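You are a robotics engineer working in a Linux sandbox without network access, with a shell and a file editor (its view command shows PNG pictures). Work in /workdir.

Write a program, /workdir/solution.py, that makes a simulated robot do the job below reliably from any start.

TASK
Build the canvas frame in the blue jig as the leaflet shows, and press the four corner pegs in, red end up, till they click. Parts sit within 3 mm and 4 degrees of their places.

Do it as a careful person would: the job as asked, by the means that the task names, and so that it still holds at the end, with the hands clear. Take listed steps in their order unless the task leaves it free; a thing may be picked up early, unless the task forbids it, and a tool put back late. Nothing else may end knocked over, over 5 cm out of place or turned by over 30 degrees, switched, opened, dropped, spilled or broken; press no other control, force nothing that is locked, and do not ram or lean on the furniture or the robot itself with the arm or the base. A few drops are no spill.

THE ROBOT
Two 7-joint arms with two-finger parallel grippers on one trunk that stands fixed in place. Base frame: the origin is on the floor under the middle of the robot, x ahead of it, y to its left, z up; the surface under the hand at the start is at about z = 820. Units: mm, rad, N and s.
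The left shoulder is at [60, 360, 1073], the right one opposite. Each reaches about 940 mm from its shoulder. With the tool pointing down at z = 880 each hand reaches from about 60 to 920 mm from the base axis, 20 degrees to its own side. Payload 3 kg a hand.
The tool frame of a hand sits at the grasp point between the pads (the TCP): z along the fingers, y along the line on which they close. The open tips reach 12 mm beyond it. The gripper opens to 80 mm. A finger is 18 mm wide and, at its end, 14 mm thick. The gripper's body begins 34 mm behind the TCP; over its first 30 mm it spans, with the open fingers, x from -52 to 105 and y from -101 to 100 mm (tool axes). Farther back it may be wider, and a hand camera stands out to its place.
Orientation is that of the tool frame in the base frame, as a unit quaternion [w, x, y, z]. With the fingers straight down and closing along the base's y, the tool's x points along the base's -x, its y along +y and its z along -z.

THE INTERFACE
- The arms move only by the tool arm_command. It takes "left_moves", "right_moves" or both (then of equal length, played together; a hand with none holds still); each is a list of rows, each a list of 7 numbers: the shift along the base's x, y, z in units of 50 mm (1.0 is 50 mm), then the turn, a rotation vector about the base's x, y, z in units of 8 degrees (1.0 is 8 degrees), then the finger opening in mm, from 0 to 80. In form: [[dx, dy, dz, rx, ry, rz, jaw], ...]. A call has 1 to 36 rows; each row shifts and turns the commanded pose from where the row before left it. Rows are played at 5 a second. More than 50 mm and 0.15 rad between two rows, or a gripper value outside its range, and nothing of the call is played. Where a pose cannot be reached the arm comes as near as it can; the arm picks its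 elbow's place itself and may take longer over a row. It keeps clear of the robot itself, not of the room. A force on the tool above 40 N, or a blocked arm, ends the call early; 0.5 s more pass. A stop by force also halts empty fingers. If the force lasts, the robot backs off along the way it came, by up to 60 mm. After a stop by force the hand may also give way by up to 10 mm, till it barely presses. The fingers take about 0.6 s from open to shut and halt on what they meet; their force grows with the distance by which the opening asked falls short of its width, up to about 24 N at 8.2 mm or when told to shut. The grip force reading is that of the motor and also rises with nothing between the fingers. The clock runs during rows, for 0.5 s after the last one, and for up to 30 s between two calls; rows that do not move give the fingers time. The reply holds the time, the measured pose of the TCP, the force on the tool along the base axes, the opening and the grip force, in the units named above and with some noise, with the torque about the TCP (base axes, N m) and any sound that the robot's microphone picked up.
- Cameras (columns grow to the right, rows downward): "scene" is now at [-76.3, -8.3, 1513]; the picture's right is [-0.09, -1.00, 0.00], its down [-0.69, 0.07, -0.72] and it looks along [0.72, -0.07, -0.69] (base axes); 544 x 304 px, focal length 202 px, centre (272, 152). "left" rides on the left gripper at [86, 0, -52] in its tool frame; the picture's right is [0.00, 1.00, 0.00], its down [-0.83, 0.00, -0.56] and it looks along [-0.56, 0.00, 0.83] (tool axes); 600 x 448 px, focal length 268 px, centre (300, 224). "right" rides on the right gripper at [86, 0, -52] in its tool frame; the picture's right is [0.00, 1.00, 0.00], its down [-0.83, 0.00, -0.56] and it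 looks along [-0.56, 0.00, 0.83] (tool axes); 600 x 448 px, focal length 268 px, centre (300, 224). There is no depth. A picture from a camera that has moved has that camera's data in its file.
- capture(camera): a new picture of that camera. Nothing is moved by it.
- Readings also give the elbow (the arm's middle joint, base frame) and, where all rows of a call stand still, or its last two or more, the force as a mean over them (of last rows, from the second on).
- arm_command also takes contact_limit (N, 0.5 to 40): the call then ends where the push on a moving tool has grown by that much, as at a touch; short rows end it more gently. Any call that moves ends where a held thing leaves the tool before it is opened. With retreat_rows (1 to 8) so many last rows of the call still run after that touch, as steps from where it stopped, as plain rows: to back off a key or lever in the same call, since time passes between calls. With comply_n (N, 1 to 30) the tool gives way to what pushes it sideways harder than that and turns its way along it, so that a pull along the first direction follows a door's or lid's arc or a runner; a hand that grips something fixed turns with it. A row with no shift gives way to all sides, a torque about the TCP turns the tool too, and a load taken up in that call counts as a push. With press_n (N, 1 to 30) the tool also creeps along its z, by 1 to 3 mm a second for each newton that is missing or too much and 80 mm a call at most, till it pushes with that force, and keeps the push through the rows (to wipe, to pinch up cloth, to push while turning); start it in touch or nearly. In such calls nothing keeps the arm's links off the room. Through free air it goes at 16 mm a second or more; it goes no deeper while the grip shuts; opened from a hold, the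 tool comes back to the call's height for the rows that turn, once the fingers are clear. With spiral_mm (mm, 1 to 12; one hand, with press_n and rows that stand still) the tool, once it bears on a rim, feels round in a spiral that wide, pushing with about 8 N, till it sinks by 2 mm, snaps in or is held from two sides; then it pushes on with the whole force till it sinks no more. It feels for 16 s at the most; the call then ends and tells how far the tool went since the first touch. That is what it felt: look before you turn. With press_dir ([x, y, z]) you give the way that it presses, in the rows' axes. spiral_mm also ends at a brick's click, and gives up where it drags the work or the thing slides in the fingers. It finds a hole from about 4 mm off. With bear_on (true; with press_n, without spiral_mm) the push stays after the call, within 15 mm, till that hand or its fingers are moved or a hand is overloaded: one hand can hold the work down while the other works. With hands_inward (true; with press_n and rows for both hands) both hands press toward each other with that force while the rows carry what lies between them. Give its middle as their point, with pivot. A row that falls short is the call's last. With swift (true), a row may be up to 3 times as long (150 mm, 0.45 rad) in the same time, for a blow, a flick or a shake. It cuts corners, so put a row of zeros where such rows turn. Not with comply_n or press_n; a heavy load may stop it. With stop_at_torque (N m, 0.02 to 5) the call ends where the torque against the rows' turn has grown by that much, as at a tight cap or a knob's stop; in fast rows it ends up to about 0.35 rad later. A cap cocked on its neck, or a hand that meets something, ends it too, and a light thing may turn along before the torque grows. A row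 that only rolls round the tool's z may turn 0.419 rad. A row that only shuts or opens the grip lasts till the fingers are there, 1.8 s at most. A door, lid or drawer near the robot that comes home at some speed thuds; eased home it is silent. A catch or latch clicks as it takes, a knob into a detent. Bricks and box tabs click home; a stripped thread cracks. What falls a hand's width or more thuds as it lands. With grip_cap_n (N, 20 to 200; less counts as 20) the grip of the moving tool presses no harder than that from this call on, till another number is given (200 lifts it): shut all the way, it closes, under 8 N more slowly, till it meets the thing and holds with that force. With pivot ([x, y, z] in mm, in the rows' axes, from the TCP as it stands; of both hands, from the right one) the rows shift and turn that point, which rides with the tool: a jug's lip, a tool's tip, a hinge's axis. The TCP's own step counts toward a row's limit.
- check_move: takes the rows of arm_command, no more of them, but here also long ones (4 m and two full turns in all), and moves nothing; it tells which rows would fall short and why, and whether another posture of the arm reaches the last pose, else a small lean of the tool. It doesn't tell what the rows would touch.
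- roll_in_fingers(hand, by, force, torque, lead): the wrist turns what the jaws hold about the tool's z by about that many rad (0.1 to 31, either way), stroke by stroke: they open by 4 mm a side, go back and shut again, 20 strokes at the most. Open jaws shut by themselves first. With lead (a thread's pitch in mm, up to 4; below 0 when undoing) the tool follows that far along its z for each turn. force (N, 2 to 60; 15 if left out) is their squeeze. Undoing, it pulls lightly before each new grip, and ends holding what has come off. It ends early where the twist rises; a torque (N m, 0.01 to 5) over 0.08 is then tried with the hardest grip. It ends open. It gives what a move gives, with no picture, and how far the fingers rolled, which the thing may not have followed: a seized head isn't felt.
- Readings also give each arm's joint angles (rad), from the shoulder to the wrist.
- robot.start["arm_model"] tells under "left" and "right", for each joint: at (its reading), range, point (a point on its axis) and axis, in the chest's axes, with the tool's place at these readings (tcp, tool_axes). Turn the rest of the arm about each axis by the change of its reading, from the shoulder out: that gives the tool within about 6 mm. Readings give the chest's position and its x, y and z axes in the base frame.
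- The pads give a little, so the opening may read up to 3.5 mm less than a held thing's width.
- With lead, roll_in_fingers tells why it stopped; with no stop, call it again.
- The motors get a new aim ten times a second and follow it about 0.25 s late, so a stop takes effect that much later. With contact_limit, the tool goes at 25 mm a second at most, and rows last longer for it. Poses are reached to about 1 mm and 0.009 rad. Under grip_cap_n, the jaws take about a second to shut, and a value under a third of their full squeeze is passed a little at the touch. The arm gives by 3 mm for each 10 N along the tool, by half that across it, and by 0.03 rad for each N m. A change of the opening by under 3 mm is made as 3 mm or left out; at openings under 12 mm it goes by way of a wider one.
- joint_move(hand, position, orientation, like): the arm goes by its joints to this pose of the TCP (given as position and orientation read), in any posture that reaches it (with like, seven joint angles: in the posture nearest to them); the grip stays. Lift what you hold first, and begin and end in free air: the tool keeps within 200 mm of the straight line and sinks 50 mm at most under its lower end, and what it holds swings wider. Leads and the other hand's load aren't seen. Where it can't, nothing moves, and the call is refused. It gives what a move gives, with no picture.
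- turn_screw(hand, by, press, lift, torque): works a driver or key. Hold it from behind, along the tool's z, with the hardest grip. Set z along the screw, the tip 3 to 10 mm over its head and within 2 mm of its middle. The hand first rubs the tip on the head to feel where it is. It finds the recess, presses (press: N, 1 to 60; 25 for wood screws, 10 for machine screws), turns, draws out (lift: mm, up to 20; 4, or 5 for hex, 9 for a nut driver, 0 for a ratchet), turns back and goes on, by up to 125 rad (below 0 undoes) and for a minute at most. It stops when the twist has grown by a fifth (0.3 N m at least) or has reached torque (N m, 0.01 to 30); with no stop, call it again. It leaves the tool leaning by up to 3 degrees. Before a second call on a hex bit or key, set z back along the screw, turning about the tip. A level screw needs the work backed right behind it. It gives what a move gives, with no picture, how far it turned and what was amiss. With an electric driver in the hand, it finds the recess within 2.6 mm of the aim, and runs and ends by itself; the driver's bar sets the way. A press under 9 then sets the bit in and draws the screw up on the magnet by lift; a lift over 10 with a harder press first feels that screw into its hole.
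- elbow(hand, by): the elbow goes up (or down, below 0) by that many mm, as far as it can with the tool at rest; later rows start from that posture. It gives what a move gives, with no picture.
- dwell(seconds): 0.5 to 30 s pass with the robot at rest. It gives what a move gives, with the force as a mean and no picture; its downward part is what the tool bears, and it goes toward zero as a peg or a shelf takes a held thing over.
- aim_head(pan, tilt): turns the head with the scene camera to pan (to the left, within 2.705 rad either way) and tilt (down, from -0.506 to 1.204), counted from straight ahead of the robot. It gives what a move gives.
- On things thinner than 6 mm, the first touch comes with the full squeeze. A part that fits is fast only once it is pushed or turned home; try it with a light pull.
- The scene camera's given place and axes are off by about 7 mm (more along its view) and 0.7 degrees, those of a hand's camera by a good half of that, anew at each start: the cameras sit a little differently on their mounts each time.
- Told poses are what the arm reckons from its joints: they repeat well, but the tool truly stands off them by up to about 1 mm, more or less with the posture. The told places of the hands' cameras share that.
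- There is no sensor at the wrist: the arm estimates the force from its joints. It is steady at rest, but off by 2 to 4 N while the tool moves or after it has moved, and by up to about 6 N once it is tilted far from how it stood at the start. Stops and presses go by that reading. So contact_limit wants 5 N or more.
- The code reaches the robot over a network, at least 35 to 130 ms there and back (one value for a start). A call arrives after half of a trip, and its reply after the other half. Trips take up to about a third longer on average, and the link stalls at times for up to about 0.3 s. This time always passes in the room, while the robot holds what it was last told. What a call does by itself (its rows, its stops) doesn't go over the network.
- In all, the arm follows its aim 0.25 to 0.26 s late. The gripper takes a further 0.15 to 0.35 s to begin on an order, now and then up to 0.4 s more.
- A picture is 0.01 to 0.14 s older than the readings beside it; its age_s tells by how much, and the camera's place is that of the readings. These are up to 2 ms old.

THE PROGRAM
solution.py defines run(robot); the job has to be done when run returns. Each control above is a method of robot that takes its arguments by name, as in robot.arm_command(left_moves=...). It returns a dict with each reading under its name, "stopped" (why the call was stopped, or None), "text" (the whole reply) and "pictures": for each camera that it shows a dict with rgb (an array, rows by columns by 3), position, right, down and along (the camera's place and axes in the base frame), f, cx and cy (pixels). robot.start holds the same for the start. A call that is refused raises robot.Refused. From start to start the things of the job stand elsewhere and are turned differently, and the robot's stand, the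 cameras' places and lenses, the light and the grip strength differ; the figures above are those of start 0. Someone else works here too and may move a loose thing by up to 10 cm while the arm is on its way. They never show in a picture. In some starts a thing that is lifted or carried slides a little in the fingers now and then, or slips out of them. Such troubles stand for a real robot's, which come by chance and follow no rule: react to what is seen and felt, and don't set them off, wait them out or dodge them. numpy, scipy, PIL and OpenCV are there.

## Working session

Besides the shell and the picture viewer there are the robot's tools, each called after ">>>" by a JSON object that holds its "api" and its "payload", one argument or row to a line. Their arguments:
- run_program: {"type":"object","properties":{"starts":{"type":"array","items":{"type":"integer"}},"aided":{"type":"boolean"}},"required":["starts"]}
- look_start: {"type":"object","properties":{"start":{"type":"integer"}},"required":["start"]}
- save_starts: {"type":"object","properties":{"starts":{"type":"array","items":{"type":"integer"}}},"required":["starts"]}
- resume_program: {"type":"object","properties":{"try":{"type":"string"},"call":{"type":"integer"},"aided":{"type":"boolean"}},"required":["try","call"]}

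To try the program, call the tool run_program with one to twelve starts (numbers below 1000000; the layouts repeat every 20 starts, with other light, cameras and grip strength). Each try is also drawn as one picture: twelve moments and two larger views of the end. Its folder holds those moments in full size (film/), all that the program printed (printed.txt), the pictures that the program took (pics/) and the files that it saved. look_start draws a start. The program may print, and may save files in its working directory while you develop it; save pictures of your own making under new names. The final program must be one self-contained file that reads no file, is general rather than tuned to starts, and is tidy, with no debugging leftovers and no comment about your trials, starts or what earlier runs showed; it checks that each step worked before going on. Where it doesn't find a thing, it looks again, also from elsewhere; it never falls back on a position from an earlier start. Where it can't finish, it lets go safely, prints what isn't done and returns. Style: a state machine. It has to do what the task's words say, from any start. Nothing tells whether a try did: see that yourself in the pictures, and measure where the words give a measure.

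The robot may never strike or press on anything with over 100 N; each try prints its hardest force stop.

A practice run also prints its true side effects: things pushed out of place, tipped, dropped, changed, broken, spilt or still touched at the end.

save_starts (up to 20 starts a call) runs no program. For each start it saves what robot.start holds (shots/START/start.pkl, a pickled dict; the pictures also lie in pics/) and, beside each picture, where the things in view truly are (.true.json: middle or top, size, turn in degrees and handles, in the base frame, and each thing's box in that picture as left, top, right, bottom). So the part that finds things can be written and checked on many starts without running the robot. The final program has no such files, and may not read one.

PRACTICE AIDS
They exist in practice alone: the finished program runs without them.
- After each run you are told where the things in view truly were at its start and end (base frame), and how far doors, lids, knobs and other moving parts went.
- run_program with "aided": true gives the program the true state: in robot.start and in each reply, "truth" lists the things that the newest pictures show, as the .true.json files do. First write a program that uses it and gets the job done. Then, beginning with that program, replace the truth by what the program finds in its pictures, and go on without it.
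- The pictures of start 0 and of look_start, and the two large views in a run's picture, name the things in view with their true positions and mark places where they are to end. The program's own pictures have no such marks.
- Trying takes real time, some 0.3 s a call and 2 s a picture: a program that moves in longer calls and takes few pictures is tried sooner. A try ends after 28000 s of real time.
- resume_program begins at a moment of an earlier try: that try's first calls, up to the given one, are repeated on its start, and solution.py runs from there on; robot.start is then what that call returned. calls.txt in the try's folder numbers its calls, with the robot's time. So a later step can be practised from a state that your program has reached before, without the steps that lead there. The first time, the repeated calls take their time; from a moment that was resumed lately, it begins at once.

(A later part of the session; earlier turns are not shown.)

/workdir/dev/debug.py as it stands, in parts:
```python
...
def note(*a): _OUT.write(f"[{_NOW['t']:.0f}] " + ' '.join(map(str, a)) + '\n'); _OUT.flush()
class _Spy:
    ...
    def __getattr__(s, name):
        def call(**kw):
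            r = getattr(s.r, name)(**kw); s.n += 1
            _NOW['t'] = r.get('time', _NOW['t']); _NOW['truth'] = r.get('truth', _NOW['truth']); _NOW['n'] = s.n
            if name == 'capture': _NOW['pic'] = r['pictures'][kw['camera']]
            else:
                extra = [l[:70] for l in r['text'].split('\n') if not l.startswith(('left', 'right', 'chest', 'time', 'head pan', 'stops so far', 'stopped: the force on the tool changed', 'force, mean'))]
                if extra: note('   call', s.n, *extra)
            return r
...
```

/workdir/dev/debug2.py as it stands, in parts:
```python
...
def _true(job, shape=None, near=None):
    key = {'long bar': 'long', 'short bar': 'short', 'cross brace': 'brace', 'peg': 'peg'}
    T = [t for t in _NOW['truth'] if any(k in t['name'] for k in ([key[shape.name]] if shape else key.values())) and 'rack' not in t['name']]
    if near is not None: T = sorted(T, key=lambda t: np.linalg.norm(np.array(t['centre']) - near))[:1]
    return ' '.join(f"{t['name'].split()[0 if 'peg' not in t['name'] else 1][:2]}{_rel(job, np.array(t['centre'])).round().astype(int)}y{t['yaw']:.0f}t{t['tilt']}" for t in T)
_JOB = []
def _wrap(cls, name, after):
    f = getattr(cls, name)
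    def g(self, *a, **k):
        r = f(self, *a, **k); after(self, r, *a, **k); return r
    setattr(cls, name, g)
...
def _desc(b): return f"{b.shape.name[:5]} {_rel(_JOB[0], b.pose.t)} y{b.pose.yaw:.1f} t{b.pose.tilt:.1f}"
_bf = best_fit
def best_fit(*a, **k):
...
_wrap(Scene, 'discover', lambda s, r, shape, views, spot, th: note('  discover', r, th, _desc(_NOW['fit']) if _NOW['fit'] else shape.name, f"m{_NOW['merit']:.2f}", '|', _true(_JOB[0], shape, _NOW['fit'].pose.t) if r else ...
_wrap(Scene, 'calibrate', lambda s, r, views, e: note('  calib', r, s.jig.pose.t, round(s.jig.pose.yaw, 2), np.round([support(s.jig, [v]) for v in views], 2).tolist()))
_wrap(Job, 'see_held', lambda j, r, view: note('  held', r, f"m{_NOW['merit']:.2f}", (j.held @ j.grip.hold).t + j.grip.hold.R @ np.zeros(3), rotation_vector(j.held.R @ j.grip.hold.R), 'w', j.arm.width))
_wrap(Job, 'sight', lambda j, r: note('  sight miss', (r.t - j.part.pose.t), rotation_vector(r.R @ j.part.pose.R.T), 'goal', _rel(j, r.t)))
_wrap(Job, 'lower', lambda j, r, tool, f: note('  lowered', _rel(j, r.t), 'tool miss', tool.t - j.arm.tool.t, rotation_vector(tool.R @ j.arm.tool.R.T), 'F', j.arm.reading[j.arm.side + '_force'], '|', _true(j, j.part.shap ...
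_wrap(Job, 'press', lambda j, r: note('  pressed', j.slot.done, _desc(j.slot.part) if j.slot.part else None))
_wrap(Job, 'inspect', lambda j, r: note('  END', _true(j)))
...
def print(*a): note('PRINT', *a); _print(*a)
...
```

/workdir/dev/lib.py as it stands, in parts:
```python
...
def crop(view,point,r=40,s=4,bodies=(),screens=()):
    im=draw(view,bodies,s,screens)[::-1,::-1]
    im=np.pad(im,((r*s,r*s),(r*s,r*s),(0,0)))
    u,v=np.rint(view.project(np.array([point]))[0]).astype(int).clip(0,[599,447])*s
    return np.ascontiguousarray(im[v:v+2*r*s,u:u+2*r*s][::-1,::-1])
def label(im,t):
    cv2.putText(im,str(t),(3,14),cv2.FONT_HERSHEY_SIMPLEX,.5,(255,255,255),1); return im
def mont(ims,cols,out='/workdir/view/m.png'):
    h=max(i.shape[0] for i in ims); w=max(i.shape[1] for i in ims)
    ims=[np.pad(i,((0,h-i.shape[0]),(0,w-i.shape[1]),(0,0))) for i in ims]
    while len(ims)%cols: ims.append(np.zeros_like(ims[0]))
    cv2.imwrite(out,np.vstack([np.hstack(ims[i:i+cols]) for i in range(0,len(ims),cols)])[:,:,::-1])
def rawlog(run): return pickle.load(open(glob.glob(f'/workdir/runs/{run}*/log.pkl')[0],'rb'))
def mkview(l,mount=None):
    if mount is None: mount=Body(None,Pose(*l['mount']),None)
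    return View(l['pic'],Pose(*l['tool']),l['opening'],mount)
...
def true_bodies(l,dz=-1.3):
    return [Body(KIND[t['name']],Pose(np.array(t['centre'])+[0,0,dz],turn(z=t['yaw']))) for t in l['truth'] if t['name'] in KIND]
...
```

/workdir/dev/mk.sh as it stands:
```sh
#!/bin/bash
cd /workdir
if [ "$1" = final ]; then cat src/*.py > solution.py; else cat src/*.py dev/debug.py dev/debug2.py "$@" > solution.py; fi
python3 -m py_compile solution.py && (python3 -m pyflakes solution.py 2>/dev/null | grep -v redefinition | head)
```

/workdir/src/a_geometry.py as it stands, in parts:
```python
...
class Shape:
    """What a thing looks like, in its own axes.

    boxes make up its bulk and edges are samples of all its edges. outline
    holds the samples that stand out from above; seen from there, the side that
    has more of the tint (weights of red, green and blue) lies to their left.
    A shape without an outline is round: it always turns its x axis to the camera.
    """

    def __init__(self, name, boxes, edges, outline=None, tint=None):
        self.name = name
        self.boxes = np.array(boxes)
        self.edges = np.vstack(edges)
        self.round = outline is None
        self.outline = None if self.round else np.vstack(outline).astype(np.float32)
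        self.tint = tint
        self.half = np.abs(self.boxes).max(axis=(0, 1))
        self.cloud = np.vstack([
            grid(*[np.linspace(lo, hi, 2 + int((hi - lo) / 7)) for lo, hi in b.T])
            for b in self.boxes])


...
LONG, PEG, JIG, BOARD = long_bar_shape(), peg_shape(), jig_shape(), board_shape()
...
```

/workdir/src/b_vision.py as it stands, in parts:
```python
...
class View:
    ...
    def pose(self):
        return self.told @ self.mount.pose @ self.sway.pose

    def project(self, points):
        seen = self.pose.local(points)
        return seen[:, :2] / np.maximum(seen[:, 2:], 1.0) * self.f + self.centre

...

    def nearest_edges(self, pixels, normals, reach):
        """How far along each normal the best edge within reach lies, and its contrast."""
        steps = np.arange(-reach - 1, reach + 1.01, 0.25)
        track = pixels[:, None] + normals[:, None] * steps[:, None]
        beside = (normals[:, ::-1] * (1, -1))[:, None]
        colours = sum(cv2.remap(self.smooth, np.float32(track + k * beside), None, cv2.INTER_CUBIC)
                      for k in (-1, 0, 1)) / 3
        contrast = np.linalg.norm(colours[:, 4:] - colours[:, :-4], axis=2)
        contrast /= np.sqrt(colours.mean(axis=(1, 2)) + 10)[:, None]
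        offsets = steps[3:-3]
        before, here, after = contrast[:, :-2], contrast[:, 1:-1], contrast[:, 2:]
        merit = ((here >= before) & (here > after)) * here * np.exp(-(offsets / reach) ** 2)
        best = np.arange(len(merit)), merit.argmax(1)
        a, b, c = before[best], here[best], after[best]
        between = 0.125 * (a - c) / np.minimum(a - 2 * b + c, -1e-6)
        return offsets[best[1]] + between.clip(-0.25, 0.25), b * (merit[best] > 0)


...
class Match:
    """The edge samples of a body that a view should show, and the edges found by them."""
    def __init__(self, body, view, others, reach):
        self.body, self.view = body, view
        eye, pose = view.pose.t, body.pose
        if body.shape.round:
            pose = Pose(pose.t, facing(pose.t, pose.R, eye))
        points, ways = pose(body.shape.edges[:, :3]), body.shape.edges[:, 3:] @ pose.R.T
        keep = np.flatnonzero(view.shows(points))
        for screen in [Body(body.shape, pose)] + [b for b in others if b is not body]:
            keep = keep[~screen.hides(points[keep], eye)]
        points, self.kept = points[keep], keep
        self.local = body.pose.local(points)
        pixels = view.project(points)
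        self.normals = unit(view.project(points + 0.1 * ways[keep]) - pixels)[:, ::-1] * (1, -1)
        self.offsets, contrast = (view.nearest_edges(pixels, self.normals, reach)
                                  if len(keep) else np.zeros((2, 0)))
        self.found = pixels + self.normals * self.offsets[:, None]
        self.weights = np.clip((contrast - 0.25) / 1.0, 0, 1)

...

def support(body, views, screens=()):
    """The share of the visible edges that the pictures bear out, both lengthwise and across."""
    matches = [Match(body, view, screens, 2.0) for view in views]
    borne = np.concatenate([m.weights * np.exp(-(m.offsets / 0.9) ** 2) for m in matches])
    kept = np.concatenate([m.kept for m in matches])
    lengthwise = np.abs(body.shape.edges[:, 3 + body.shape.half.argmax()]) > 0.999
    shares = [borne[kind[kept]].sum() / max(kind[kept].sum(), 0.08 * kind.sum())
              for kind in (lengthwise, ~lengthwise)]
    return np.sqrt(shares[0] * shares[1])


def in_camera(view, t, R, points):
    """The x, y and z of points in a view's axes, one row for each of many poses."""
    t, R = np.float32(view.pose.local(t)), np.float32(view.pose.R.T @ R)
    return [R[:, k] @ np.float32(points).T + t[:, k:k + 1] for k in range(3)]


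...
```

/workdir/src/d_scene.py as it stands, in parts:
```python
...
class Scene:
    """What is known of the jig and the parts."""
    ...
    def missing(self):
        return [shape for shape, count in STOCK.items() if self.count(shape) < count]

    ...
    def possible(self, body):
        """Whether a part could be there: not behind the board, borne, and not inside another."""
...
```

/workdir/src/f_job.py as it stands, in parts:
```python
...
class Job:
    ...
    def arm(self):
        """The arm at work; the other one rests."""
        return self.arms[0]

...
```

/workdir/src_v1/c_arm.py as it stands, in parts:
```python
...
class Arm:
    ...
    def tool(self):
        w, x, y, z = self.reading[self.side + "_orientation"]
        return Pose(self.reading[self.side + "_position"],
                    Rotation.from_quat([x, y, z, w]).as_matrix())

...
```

```bash
cd /workdir; python3 - <<'E'
p='/workdir/dev/debug2.py'; s=open(p).read()
i=s.index('_bf = best_fit'); j=s.index("_wrap(Scene, 'calibrate'")
s=s[:i]+'''_fits = fits; _ALL = []
def fits(*a, **k):
    r = _fits(*a, **k); _ALL.extend(r); _NOW['merit'] = r[0][0] if r else 0; return r
_wrap(Scene, 'follow', lambda s, r, part, views, *a: note('  follow', r, _desc(part), f"m{_NOW['merit']:.2f}", '|', _true(_JOB[0], part.shape, part.pose.t)))
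_disc = Scene.discover
def _discover(s, views, spot, th):
    _ALL.clear(); r = _disc(s, views, spot, th)
    for m, b in _ALL:
        if b in s.parts: note('  discover', th, _desc(b), f"m{m:.2f}", '|', _true(_JOB[0], b.shape, b.pose.t))
    if not r:
        rest = sorted([f for f in _ALL if f[0] > .4], key=lambda f: -f[0])[:2]
        note('  nothing more', th, [x.name[:2] for x in s.missing()], *[f"{_desc(b)} m{m:.2f} {s.possible(b)}" for m, b in rest])
    return r
Scene.discover = _discover
'''+s[j:]
s=s.replace("'w', j.arm.width))","'w', j.arm.width, '|', _true_held(j, view)))")
s=s.replace("_JOB = []","""def _true_held(j, view):
    key = {'long bar': 'long', 'short bar': 'short', 'cross brace': 'brace', 'peg': 'corner peg'}[j.part.shape.name]
    T = sorted([t for t in _NOW['truth'] if key in t['name']], key=lambda t: np.linalg.norm(np.array(t['centre']) - view.tool.t))[:1]
    return ' '.join(f"err{(j.part.pose.t - t['centre'])} t{t['tilt']}" for t in T)
_JOB = []""")
s=s.replace("_wrap(Job, 'press', lambda j, r: note('  pressed', j.slot.done, _desc(j.slot.part) if j.slot.part else None))","_wrap(Job, 'press', lambda j, r: note('  pressed', j.slot.done, _desc(j.slot.part) if j.slot.part else None, '|', _true(j, PEG, j.arm.tool.t)))")
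open(p,'w').write(s)
p='/workdir/dev/debug.py'; s=open(p).read()
s=s.replace("if extra: note('   call', s.n, *extra)","if extra: note('   call', s.n, *extra, set(r) - _NOW.setdefault('keys', set(r)) or '')")
open(p,'w').write(s)
E
dev/mk.sh
```

```text
(no output)
```

>>> {"api": "run_program", "payload": {
  "starts": [4],
  "aided": true
}}

```text
start 4: the program ran to its end; ended at 301 s after 203 calls; force stops 0; side effects: none; picture: runs/010_start4/film.png
truly, at the start (base frame, mm): squaring jig middle [571.0, -100.0, 855.0], turned -90.0 degrees; long frame bar middle [493.0, 168.0, 855.0], turned -90.0 degrees; short frame bar middle [571.0, -290.0, 855.0], turned 0.0 degrees; long frame bar middle [568.0, 168.0, 855.0], turned -90.0 degrees; short frame bar middle [571.0, -440.0, 855.0], turned 0.0 degrees; cross brace middle [571.0, -365.0, 855.0], turned 0.0 degrees; corner peg middle [651.0, 245.0, 860.0], turned -90.0 degrees; corner peg middle [651.0, 193.0, 860.0], turned -90.0 degrees; corner peg middle [651.0, 141.0, 860.0], turned -90.0 degrees; corner peg middle [651.0, 89.0, 860.0], turned -90.0 degrees; canvas frame leaflet middle [772.0, -256.0, 963.0], turned -89.0 degrees; tube cap middle [584.0, 321.0, 841.0], turned 91.0 degrees; tube cap middle [536.0, 321.0, 841.0], turned 91.0 degrees; tube cap middle [488.0, 321.0, 841.0], turned 91.0 degrees; muller middle [723.0, 285.0, 872.0], turned -90.0 degrees; frame parts board middle [571.0, -100.0, 837.0], turned -90.0 degrees
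truly, at the end (base frame, mm): squaring jig middle [571.0, -100.0, 855.0], turned -90.0 degrees; long frame bar middle [497.0, -100.0, 861.0], turned -90.0 degrees; short frame bar middle [571.0, 4.0, 861.0], turned 0.0 degrees; long frame bar middle [645.0, -100.0, 861.0], turned -90.0 degrees; short frame bar middle [570.0, -203.0, 861.0], turned 0.0 degrees; cross brace middle [571.0, -100.0, 861.0], turned 0.0 degrees; corner peg middle [651.0, 193.0, 860.0], turned -90.0 degrees; corner peg middle [652.0, 141.0, 860.0], turned -90.0 degrees; corner peg middle [644.0, -204.0, 866.0], turned -90.0 degrees; paint tube middle [488.0, 392.0, 831.0], turned 91.0 degrees; sponge middle [523.0, -575.0, 838.0]; paint tube middle [536.0, 392.0, 831.0], turned 91.0 degrees; paint tube middle [584.0, 392.0, 831.0], turned 91.0 degrees; paint dish middle [663.0, 525.0, 830.0], turned -90.0 degrees; paint rag middle [521.0, -698.0, 821.0], its own corners [[453.0, -624.0, 821.0], [449.0, -762.0, 821.0], [587.0, -770.0, 821.0], [590.0, -632.0, 821.0]], 100% lying open; bottle cap middle [743.0, 653.0, 963.0], turned -87.0 degrees
truly, parts that move: hair dryer power switch turns from 0 (shut) to 50 (open) degrees: -0 at the start, -0 to -0 on the way, -0 at the end; studio bench spare tubes drawer slides from 0 (shut) to 523 (open) mm: 0 at the start, 0 to 0 on the way, 0 at the end; brush washer start button slides from 0 (shut) to 4 (open) mm: -0 at the start, -0 to -0 on the way, -0 at the end
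Stopping: there is no place to regrip the peg.
Not done: near right peg, far left peg, near left peg.
```

```bash
cd /workdir; cut -c1-190 runs/010_start4/out.txt
```

```text
[0] FIND_JIG  l #2 pic0
[0] CALIBRATE  l #4 pic2
[19]   calib True [570.6 -99.9 850.6] -0.09 [0.76, 0.75, 0.8, 0.8, 0.79]
[26]   discover False cross [  -0.1 -264.9    3.6] y-0.1 t0.2 m0.85 | cr[   0 -265    4]y0t0
[26]   discover False short [   0.1 -189.6    3.4] y-0.1 t0.7 m0.90 | sh[   0 -190    4]y0t0
[26]   discover False short [  -0.3 -339.8    3.6] y-0.1 t0.9 m0.88 | sh[   0 -340    4]y0t0
[26]   nothing more False ['lo', 'pe'] peg [  52.4 -457.2   40.2] y0.1 t11.5 m0.44 False
[50]   calib True [ 570.6 -100.   850.5] -0.18 [0.76, 0.82, 0.75, 0.81, 0.79]
[58]   discover False long  [-78.  268.4   3. ] y-90.2 t0.4 m0.87 | lo[-78 268   4]y-90t0
[58]   discover False long  [ -2.8 268.2   3.1] y-90.2 t0.3 m0.87 | lo[ -3 268   4]y-90t0
[58]   discover False peg [ 81.  188.2   7.4] y-0.0 t1.2 m0.83 | pe[ 80 189  10]y-90t0
[58]   discover False peg [ 81.1 240.6   7.4] y-0.0 t2.0 m0.83 | pe[ 80 241  10]y-90t0
[58]   discover False peg [ 82.  292.9   7.2] y0.1 t0.9 m0.77 | pe[ 80 293  10]y-90t0
[58]   discover False peg [ 82.3 345.6   8. ] y-0.3 t3.4 m0.70 | pe[ 80 345  10]y-90t0
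[58]   nothing more False []
[58] APPROACH far long bar l #36 pic16
[61]   follow True long  [ -3.1 268.2   3.1] y-90.2 t0.1 m0.82 | lo[ -3 268   4]y-90t0
[63]   follow True long  [ -3.1 268.1   3. ] y-90.2 t0.4 m0.77 | lo[ -3 268   4]y-90t0
[63] GRASP far long bar l #40 pic18
[69] CARRY far long bar l #43 pic18
[70]   held True m0.74 [-0.2 -0.3  0.4] [-0.1  0.7 -0. ] w 73.0 | err[ 0.2  0.2 -1.4] t0
[77] INSERT far long bar l #47 pic19
[77]   held True m0.78 [-0.3 -0.3  0.4] [-0.2  0.7  0. ] w 73.0 | err[-0.  -0.4 -1.1] t1
[77]   sight miss [ -0.6   0.5 -31.5] [-0.1 -0.9 -0.1] goal [73.7  0.   8.9]
[79]   held True m0.78 [-0.2 -0.3  0.4] [-0.1  0.9 -0. ] w 73.0 | err[-0.6 -0.4 -1.5] t0
[79]   sight miss [  0.1  -0.1 -17.1] [ 0.1 -0.5 -0.1] goal [73.9 -0.6  8.8]
[83]   lowered [74.1 -0.9  9. ] tool miss [-0.2  0.4 -3.3] [-0.1  0.2  0.1] F [-2.9, 2.1, 2.9] | lo[74  0 10]y-90t1
[84] RELEASE far long bar l #53 pic21
[89]   follow True long  [73.9 -0.6  9.2] y-90.5 t0.0 m0.84 | lo[74  0 10]y-90t0
[89] APPROACH near long bar l #57 pic22
[92]   follow True long  [-77.8 268.2   3.2] y-90.3 t0.5 m0.86 | lo[-78 268   4]y-90t0
[94]   follow True long  [-77.8 268.1   3.2] y-90.2 t0.6 m0.81 | lo[-78 268   4]y-90t0
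[94] GRASP near long bar l #61 pic24
[99] CARRY near long bar l #64 pic24
[101]   held True m0.77 [ 0.2 -0.2  0.6] [ 0.1 -0.3 -0.3] w 73.0 | err[ 0.1  0.1 -1.2] t0
[107] INSERT near long bar l #68 pic25
[107]   held True m0.74 [ 0.2 -0.3  0.6] [ 0.1 -0.1 -0.3] w 73.0 | err[ 0.2  0.1 -1.7] t1
[107]   sight miss [  0.3   0.  -24.6] [ 0.5 -0.1 -0.3] goal [-74.1   0.1   9.1]
[108]   held True m0.76 [ 0.3 -0.5  0.5] [ 0.1 -0.  -0.3] w 73.0 | err[ 0.1 -0.5 -1.9] t1
[108]   sight miss [  0.9  -0.1 -16.5] [-0.2  0.3 -0.3] goal [-73.6   0.3   9. ]
[110]   held True m0.76 [ 0.4 -0.5  0.5] [ 0.1 -0.1 -0.4] w 73.0 | err[ 0.  -0.3 -1.4] t0
[110]   sight miss [ -0.6   0.5 -16.7] [-0.  -0.3  0.1] goal [-74.2   0.2   9.3]
[112]   held True m0.75 [ 0.2 -0.5  0.6] [ 0.1 -0.1 -0.2] w 73.0 | err[ 0.1 -0.5 -1.4] t1
[112]   sight miss [ -0.7  -0.3 -17.1] [0.1 0.2 0.1] goal [-74.2   0.1   9. ]
[117]    call 78 stopped in row 9 (left hand): the force on the tool changed by as much 
[117]   lowered [-74.2  -0.4   9. ] tool miss [ 0.1  0.5 -3.1] [-0.1 -0.3 -0.1] F [-0.6, 1.8, 0.8] | lo[-74   0  10]y-90t0
[118] RELEASE near long bar l #79 pic29
[122]   follow True long  [-74.6   0.2   9.3] y-90.3 t0.1 m0.81 | lo[-74   0  10]y-90t0
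[122] APPROACH cross brace l #82 pic30
[130]   follow True cross [  -0.2 -265.     5.2] y-0.1 t0.9 m0.92 | cr[   0 -265    4]y0t0
[131]   follow True cross [  -0.3 -264.9    3.8] y-0.1 t0.5 m0.87 | cr[   0 -265    4]y0t0
[131] GRASP cross brace r #88 pic32
[137] CARRY cross brace r #91 pic32
[139]   held True m0.86 [ 0.1 -0.   0.3] [-0.   0.3 -0.2] w 25.2 | err[-0.6 -0.  -0.7] t0
[145] INSERT cross brace r #95 pic33
[145]   held True m0.86 [0.2 0.  0.3] [ 0.   0.1 -0.2] w 25.2 | err[-0.6  0.3 -1. ] t1
[145]   sight miss [ -0.3  -0.3 -28.3] [-0.2 -0.4 -0.2] goal [-0.6 -0.1  9.2]
[147]   held True m0.91 [0.1 0.  0.3] [ 0.   0.2 -0.3] w 25.2 | err[-0.5  0.6 -1.8] t1
[147]   sight miss [  0.4   0.5 -12.6] [ 0.1  0.1 -0.2] goal [-0.7  0.1  9.1]
[148]   held True m0.84 [0.1 0.  0.2] [ 0.   0.  -0.3] w 25.2 | err[-0.2 -0.2 -0.6] t1
[148]   sight miss [ -0.6   0.2 -12.5] [0.2 0.3 0.2] goal [-0.4 -0.   9.3]
[152]    call 102 stopped in row 6 (right hand): the force on the tool changed by as muc {"right joints allow a turn about the tool's z of", 'stopped in row 6 (right hand)'}
[152]   lowered [-0.4  0.   9.1] tool miss [ 0.  -0.  -2.8] [-0.3  0.3 -0.2] F [-0.8, -1.7, 2.2] | cr[ 0  0 10]y0t0
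[152] RELEASE cross brace r #102 pic36
[155]   follow True cross [-0.5 -0.2  9.5] y-0.3 t0.2 m0.87 | cr[ 0  0 10]y0t0
[155] APPROACH left short bar r #105 pic37
[159]   follow True short [  -0.2 -189.9    3.5] y-0.1 t0.4 m0.95 | sh[   0 -190    4]y0t0
[160]   follow True short [  -0.3 -189.7    3.3] y-0.1 t0.4 m0.89 | sh[   0 -190    4]y0t0
[160] GRASP left short bar r #110 pic39
[166] CARRY left short bar r #113 pic39
[168]   held True m0.86 [-0.2 -0.1  0.1] [ 0.2 -0.  -0.1] w 31.2 | err[-1.1 -0.4 -1.2] t0
[174] INSERT left short bar r #117 pic40
[174]   held True m0.89 [-0.2  0.  -0.2] [ 0.3 -0.2 -0.1] w 31.2 | err[-0.6 -0.1 -1.5] t1
[174]   sight miss [ -0.8   0.5 -28. ] [ 0.2  0.6 -0.1] goal [ -0.1 104.3   8.9]
[176]   held True m0.88 [-0.2  0.  -0.2] [ 0.3 -0.3 -0.3] w 31.2 | err[-0.9 -0.4 -0.7] t1
[176]   sight miss [ -0.6  -0.3 -12.5] [ 0.4  0.1 -0.1] goal [ -0.1 104.3   9.2]
[180]    call 122 stopped in row 6 (right hand): the force on the tool changed by as muc {"right joints allow a turn about the tool's z of", 'stopped in row 6 (right hand)'}
[180]   lowered [  0.1 104.1   9.1] tool miss [-0.2  0.2 -2.9] [-0.2  0.  -0.1] F [0.9, 1.7, 2.8] | sh[  0 104  10]y0t0
[180] RELEASE left short bar r #122 pic42
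[183]   follow True short [ -0.2 104.4   9.7] y-0.3 t0.2 m0.86 | sh[  0 104  10]y0t0
[183] APPROACH right short bar r #125 pic43
[188]   follow True short [  -0.1 -340.     3.7] y-0.1 t0.4 m0.94 | sh[   0 -340    4]y0t0
[189]   follow True short [  -0.2 -340.     3.5] y-0.1 t0.2 m0.91 | sh[   0 -340    4]y0t0
[189] GRASP right short bar r #130 pic45
[195] CARRY right short bar r #133 pic45
[197]   held True m0.76 [ 0.7 -0.1  1.2] [-0.   0.3  0.1] w 31.2 | err[-1.2 -0.1 -1.7] t0
[202] INSERT right short bar r #137 pic46
[202]   held True m0.79 [ 0.7 -0.1  1.3] [0.  0.5 0.2] w 31.2 | err[-0.4  0.1 -1.8] t1
[202]   sight miss [  1.2   0.4 -27.7] [-0.3 -0.4  0. ] goal [  -0.8 -104.5    9. ]
[204]   held True m0.75 [0.6 0.  0.7] [ 0.3 -0.2 -0.1] w 31.2 | err[-0.1 -0.1 -1.4] t0
[204]   sight miss [ -1.   -0.4 -12.9] [ 0.5  0.5 -0.2] goal [  -0.6 -104.5    9.1]
[206]   held True m0.78 [0.7 0.  0.7] [ 0.4 -0.2 -0. ] w 31.2 | err[-0.4  0.2 -0.9] t1
[206]   sight miss [  0.3   0.4 -12.5] [0.1 0.3 0.3] goal [  -0.7 -104.5    9.1]
[208]   held True m0.78 [0.7 0.  0.7] [ 0.5 -0.2 -0. ] w 31.2 | err[-0.4  0.3 -1. ] t0
[208]   sight miss [  0.3   0.4 -12.4] [ 0.4 -0.1 -0.2] goal [  -0.7 -104.4    9.1]
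[211]    call 146 stopped in row 5 (right hand): the force on the tool changed by as muc {"right joints allow a turn about the tool's z of", 'stopped in row 5 (right hand)'}
[211]   lowered [  -0.5 -103.8   15.2] tool miss [-0.1 -0.6 -9.1] [0.2 0.3 0.2] F [-0.8, 0.7, 0.7] | sh[   0 -104   16]y-1t3
[215]    call 147 the right tool went since the first touch: [-1.0, 0.4, -5.6] stopped in row 2 (right hand): it sank and bears again, or is held fro {"right joints allow a turn about the to
[215] RELEASE right short bar r #147 pic50
[218]   follow True short [  -1.6 -103.6    9.4] y-0.2 t0.3 m0.91 | sh[  -1 -103   10]y0t0
[218] APPROACH far right peg r #150 pic51
[222]   follow True peg [ 80.3 188.9   7.1] y-0.1 t2.0 m0.75 | pe[ 80 189  10]y-90t0
[224]   follow True peg [ 79.8 188.7   7.9] y-0.1 t2.8 m0.74 | pe[ 80 189  10]y-90t0
[224] GRASP far right peg r #155 pic53
[230] CARRY far right peg r #158 pic53
[231]   held True m0.70 [ 0.1  0.1 -0.1] [-0.2  0.8 -0. ] w 10.5 | err[-0.5 -0.2 -1. ] t1
[239] INSERT far right peg r #162 pic54
[239]   held True m0.65 [-0.7  0.3  0.5] [-0.3 -0.8 -0. ] w 10.5 | err[ 1.5 -0.3 -2.3] t2
[239]   sight miss [  0.7  -0.4 -31. ] [-0.4  0.9  0.1] goal [  72.6 -103.7   14.1]
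[241]   held True m0.63 [-1.5  0.2  0.9] [-0.3  0.1 -0. ] w 10.5 | err[ 1.1  0.  -2.1] t1
[241]   sight miss [  0.2  -0.5 -21.5] [-0.1 -1.2 -0.4] goal [  72.7 -103.5   13.9]
[245]    call 167 stopped in row 8 (right hand): the force on the tool changed by as muc {"right joints allow a turn about the tool's z of", 'stopped in row 8 (right hand)'}
[245]   lowered [  73.8 -103.2   18.2] tool miss [-1.1 -0.3 -7.3] [0.1 0.2 0.2] F [2.2, 0.8, 0.8] | pe[  72 -104   20]y-90t4
[245] RELEASE far right peg r #167 pic56
[248]   follow True peg [  73.7 -103.8   16.9] y-0.3 t1.3 m0.86 | pe[  73 -104   20]y-90t4
[248] PRESS far right peg r #170 pic57
[253]    call 173 heard: snap {"right joints allow a turn about the tool's z of", 'heard'}
[255]   pressed True peg [  72.6 -103.9   15.4] y-0.2 t0.1 | pe[  73 -104   16]y-90t3
[255] APPROACH near right peg r #175 pic57
[260]   follow True peg [ 80.2 240.8   7.1] y-0.1 t2.5 m0.73 | pe[ 80 241  10]y-90t0
[261]   follow True peg [ 80.  240.8   7.4] y-0.1 t3.1 m0.71 | pe[ 80 241  10]y-90t0
[261] GRASP near right peg r #180 pic59
[267] CARRY near right peg r #183 pic59
[269]   held False m0.41 [-0.  0.  0.] [0. 0. 0.] w 10.8 | err[-0.6 -0.2 -1.9] t1
[269] SET_DOWN near right peg r #185 pic60
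[273]    call 186 stopped in row 9 (right hand): the force on the tool changed by as muc {"right joints allow a turn about the tool's z of", 'stopped in row 9 (right hand)'}
[273]   lowered [ 80.  241.    7.5] tool miss [ -0.2  -0.2 -47.9] [0. 0. 0.] F [-1.5, -1.8, 2.3] | pe[ 80 241  10]y-90t1
[273] RELEASE near right peg r #186 pic60
[276]   follow True peg [ 80.1 241.5   7.8] y-0.3 t3.9 m0.73 | pe[ 80 241  10]y-90t0
[276] APPROACH near right peg r #189 pic61
[278]   follow True peg [ 79.8 240.7   7.9] y-0.3 t4.2 m0.72 | pe[ 80 241  10]y-90t0
[280]   follow True peg [ 80.3 240.8   7.2] y-0.3 t4.3 m0.71 | pe[ 80 241  10]y-90t0
[280] GRASP near right peg r #193 pic63
[285] CARRY near right peg r #196 pic63
[287]   held True m0.63 [ 0.2 -0.1 -0.1] [-0.1  2.2 -0. ] w 10.8 | err[-1.1  0.  -2.3] t0
[287] PRINT Stopping: there is no place to regrip the peg.
[287] FINISH near right peg r #198 pic64
[291]    call 199 stopped in row 9 (right hand): the force on the tool changed by as muc {"right joints allow a turn about the tool's z of", 'stopped in row 9 (right hand)'}
[301] PRINT Not done: near right peg, far left peg, near left peg.
```

```bash
cd /workdir; for d in runs/007_start1[0-3] runs/008_start{0,3,5} runs/009_start4 runs/010_start4; do echo $d $(ls -lt --time-style=+%H:%M:%S $d/pics | sed -n '2p;$p' | awk '{print $6}') $(ls $d/pics/*.png | wc -l); done; ls -l --time-style=+%H:%M:%S runs/010_start4 solution.py; du -sh runs; df -h /workdir | tail -1
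cat > dev/h2.py <<'E'
exec(open('/workdir/dev/lib.py').read())
L=rawlog('010_start4'); ims=[]
for i in (51,52,53,54,55,56,59,63):
    v=mkview(L[i]); b=min([t for t in true_bodies(L[i]) if t.shape is PEG],key=lambda t:np.linalg.norm(t.pose.t-v.tool.t))
    m,f=fits(PEG,[b.pose],[v],(1,1,1,2,2,2),judge=support)[0]
    ims.append(label(crop(v,b.pose.t,55,4,[f]),f'{i} {m:.2f} {f.pose.t-b.pose.t} {f.pose.R[:2,2]*57}'))
mont(ims,4)
E
python3 dev/h2.py
```

```text
runs/007_start10 00:00:00 00:00:00 13
runs/007_start12 00:00:00 00:00:00 14
runs/007_start13 00:00:00 00:00:00 15
runs/008_start0 00:00:00 00:00:00 38
runs/008_start3 00:00:00 00:00:00 38
runs/008_start5 00:00:00 00:00:00 38
runs/009_start4 00:00:00 00:00:00 222
runs/010_start4 00:00:00 00:00:00 69
-rw-r--r-- 1 agent agent 66714 19:57:20 solution.py

runs/010_start4:
total 52292
-rw-r--r-- 1 agent agent     4429 00:00:00 calls.txt
drwxr-xr-x 2 agent agent     4096 20:12:43 film
-rw-r--r-- 1 agent agent  1640520 00:00:00 film.png
-rw-r--r-- 1 agent agent 51801417 20:12:01 log.pkl
-rw-r--r-- 1 agent agent    10872 20:12:01 out.txt
drwxr-xr-x 2 agent agent     4096 20:11:30 pics
-rw-r--r-- 1 agent agent      102 20:12:01 printed.txt
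-rw-r--r-- 1 agent agent    66714 19:58:39 solution.py
1.5G	runs
/dev/vda        252G  2.9G   79G   4% /
```

View /workdir/view/m.png

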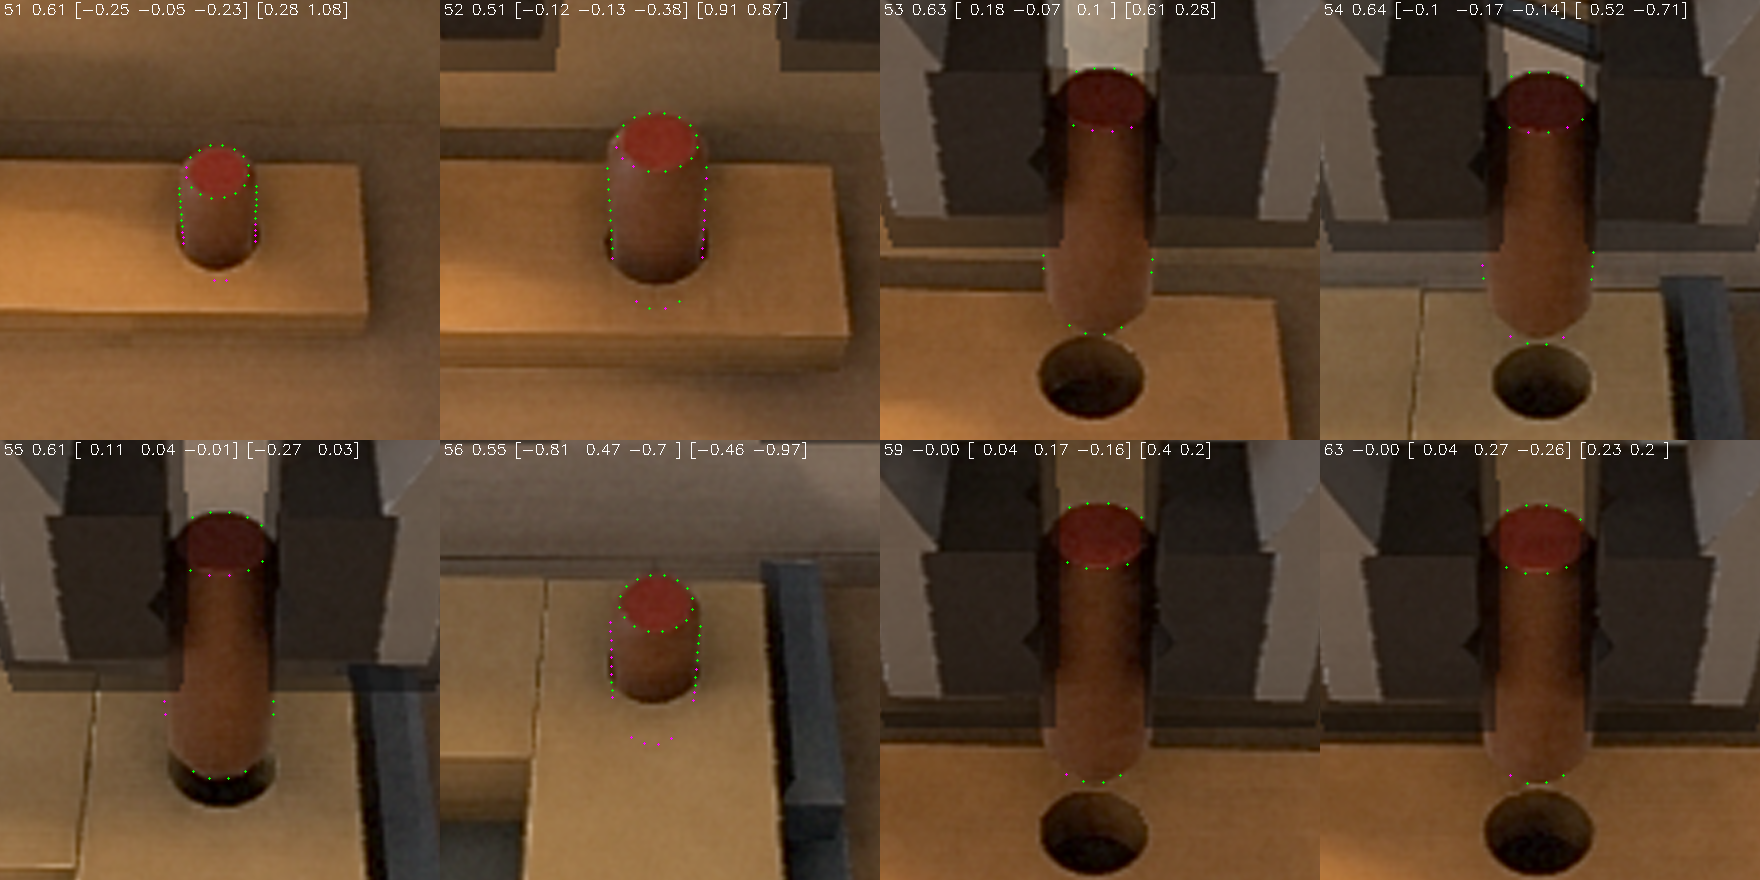

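```bash
cd /workdir; python3 - <<'E'
p='/workdir/src/b_vision.py'; s=open(p).read()
i=s.index('    def nearest_edges('); j=s.index('        offsets = steps[3:-3]')
s=s[:i]+'''    def nearest_edges(self, pixels, normals, reach, red):
        """How far along each normal the best edge within reach lies, and its contrast.

        With red, only a fall in redness counts as an edge.
        """
        steps = np.arange(-reach - 1, reach + 1.01, 0.25)
        track = pixels[:, None] + normals[:, None] * steps[:, None]
        beside = (normals[:, ::-1] * (1, -1))[:, None]
        image = self.redness if red else self.smooth
        values = sum(cv2.remap(image, np.float32(track + k * beside), None, cv2.INTER_CUBIC)
                     for k in (-1, 0, 1)) / 3
        fall = values[:, :-4] - values[:, 4:]
        if red:
            contrast = 18 * np.maximum(fall, 0)
        else:
            contrast = np.linalg.norm(fall, axis=2) / np.sqrt(values.mean(axis=(1, 2)) + 10)[:, None]
'''+s[j:]
s=s.replace("(view.nearest_edges(pixels, self.normals, reach)","(view.nearest_edges(pixels, self.normals, reach, body.shape.round)")
s=s.replace('''        self.offsets, contrast =''','''        if body.shape.round:
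            outward = view.project(pose(body.shape.edges[keep, :3] * (1.1, 1.1, 1))) - pixels
            self.normals *= np.sign((outward * self.normals).sum(1, keepdims=True))
        self.offsets, contrast =''')
i=s.index('def support('); j=s.index('def in_camera(')
s=s[:i]+'''def support(body, views, screens=()):
    """The share of the visible edges that the pictures bear out; both kinds must do well."""
    matches = [Match(body, view, screens, 2.0) for view in views]
    borne = np.concatenate([m.weights * np.exp(-(m.offsets / 0.9) ** 2) for m in matches])
    kept = np.concatenate([m.kept for m in matches])
    shares = [borne[kind[kept]].sum() / max(kind[kept].sum(), 0.08 * kind.sum())
              for kind in (body.shape.main, ~body.shape.main)]
    return np.sqrt(shares[0] * shares[1])


'''+s[j:]
open(p,'w').write(s)
p='/workdir/src/a_geometry.py'; s=open(p).read()
s=s.replace('''        self.half = np.abs''','''        self.main = self.edges[:, 2] > 13 if self.round else np.abs(self.edges[:, 3]) > 0.999
        self.half = np.abs''')
s=s.replace('''    boxes make up its bulk and edges are samples of all its edges. outline
    holds''','''    boxes make up its bulk and edges are samples of all its edges; the main
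    ones are those along x, or round the top of a peg. outline
    holds''')
open(p,'w').write(s)
E
python3 dev/h2.py
```

```text
(no output)
```

View /workdir/view/m.png

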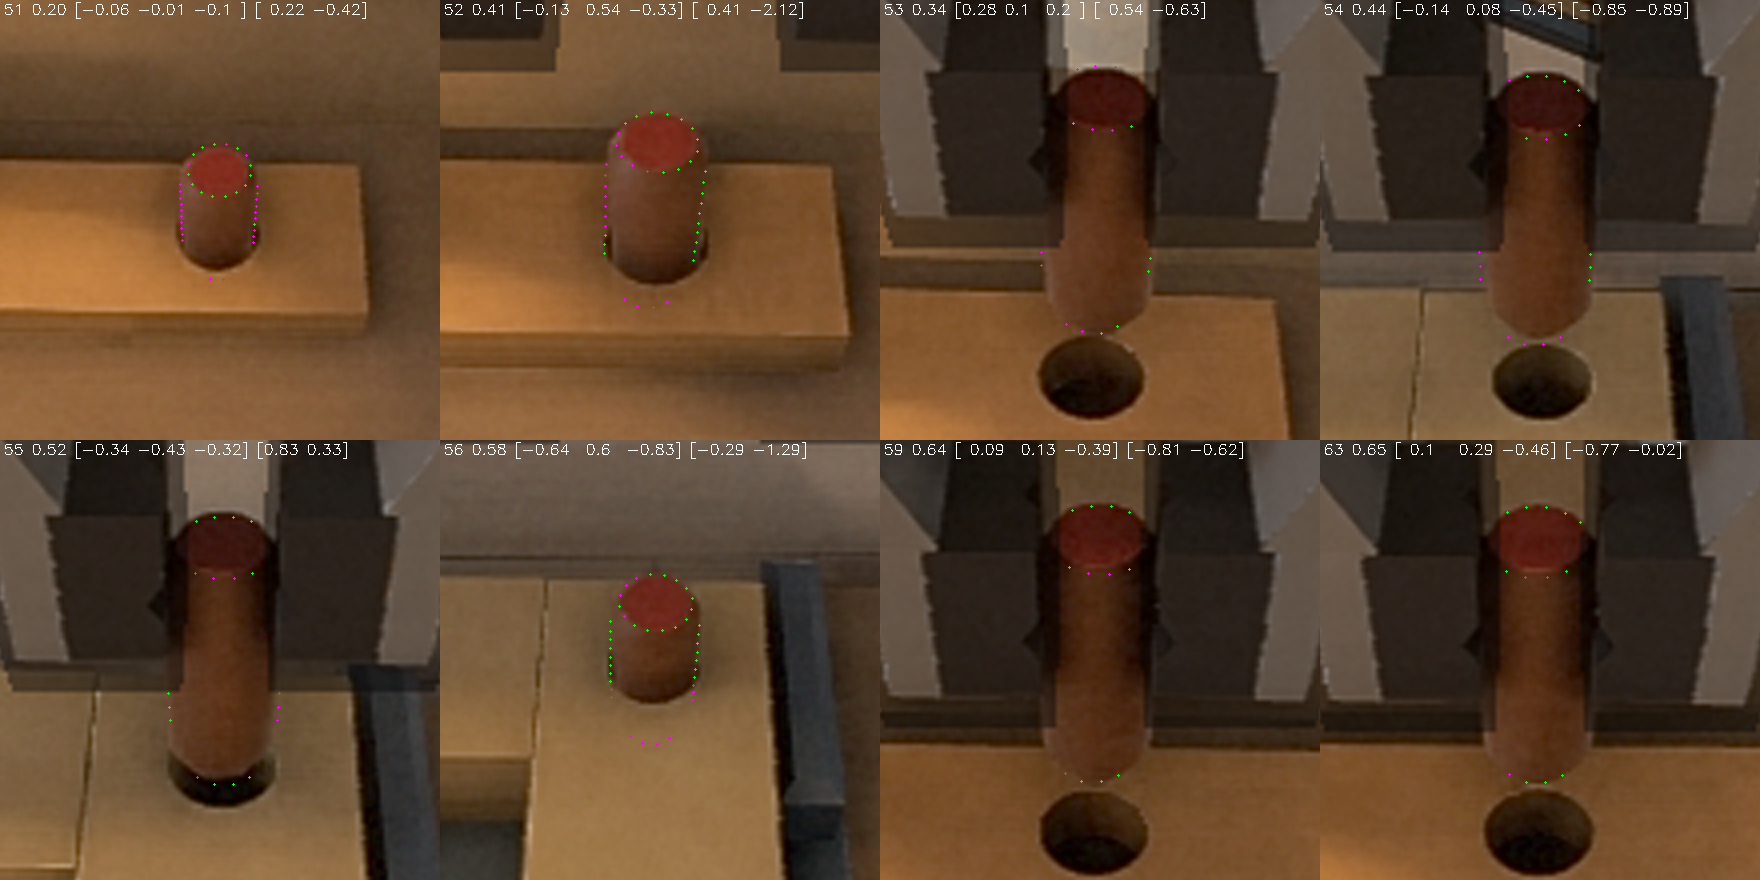

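```bash
cd /workdir; python3 - <<'E'
p='/workdir/src/b_vision.py'; s=open(p).read()
i=s.index('    def nearest_edges('); j=s.index('        offsets = steps[3:-3]')
s=s[:i]+'''    def nearest_edges(self, pixels, normals, reach):
        """How far along each normal the best edge within reach lies, and its contrast."""
        steps = np.arange(-reach - 1, reach + 1.01, 0.25)
        track = pixels[:, None] + normals[:, None] * steps[:, None]
        beside = (normals[:, ::-1] * (1, -1))[:, None]
        colours = sum(cv2.remap(self.smooth, np.float32(track + k * beside), None, cv2.INTER_CUBIC)
                      for k in (-1, 0, 1)) / 3
        contrast = np.linalg.norm(colours[:, 4:] - colours[:, :-4], axis=2)
        contrast /= np.sqrt(colours.mean(axis=(1, 2)) + 10)[:, None]
'''+s[j:]
s=s.replace("(view.nearest_edges(pixels, self.normals, reach, body.shape.round)","(view.nearest_edges(pixels, self.normals, reach)")
i=s.index("        if body.shape.round:\n            outward"); j=s.index("        self.offsets, contrast =")
s=s[:i]+s[j:]
open(p,'w').write(s)
import re,glob,numpy as np
for f in sorted(glob.glob('/workdir/runs/00[67]_start*/out.txt')):
    cur=None; ev=[]
    for l in open(f):
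        if not l.startswith(' '): cur=l.strip()[:16]; prev=None
        m=re.match(r'\s+(\w+) \(array\(\[(.*?)\]\), (\S+), (\d+)\) w (\S+) t (\S+)',l)
        if m:
            v=np.array([float(x) for x in m[2].split(',')]); t=int(m[4]); w=float(m[5])
            if prev is not None and m[1]!='down' and (np.abs(v-prev[0]).max()>1.6 or abs(t-prev[1])>1) and prev[2]>5: ev.append(f"{cur}:{m[1]}@{m[6]} {(v-prev[0]).round(1)} t{t}"+(' LOST' if w<5 else ''))
            prev=(v,t,w)
    print(f.split('/')[3],'; '.join(ev))
E
```

```text
007_start10 
007_start12 short (0, -340):over@85.9 [ 0.  -0.6 -4.3] t0
007_start13 
007_start14 
007_start15 long (-78, 268):carried@32.5 [-0.4  0.1 -3. ] t1; short (0, -190):carried@71.8 [-0.2  0.6 -2.7] t0
007_start16 
007_start17 
007_start18 
007_start19 long (-78, 268):carried@30.9 [-0.5 -0.2 -1.9] t0; go r [571. 154. :over@68.2 [  -0.5 -155.3   10.6] t23 LOST; short (0, -340):over@85.7 [0.5 0.4 0.2] t2
007_start7 
007_start8 
007_start9 
```

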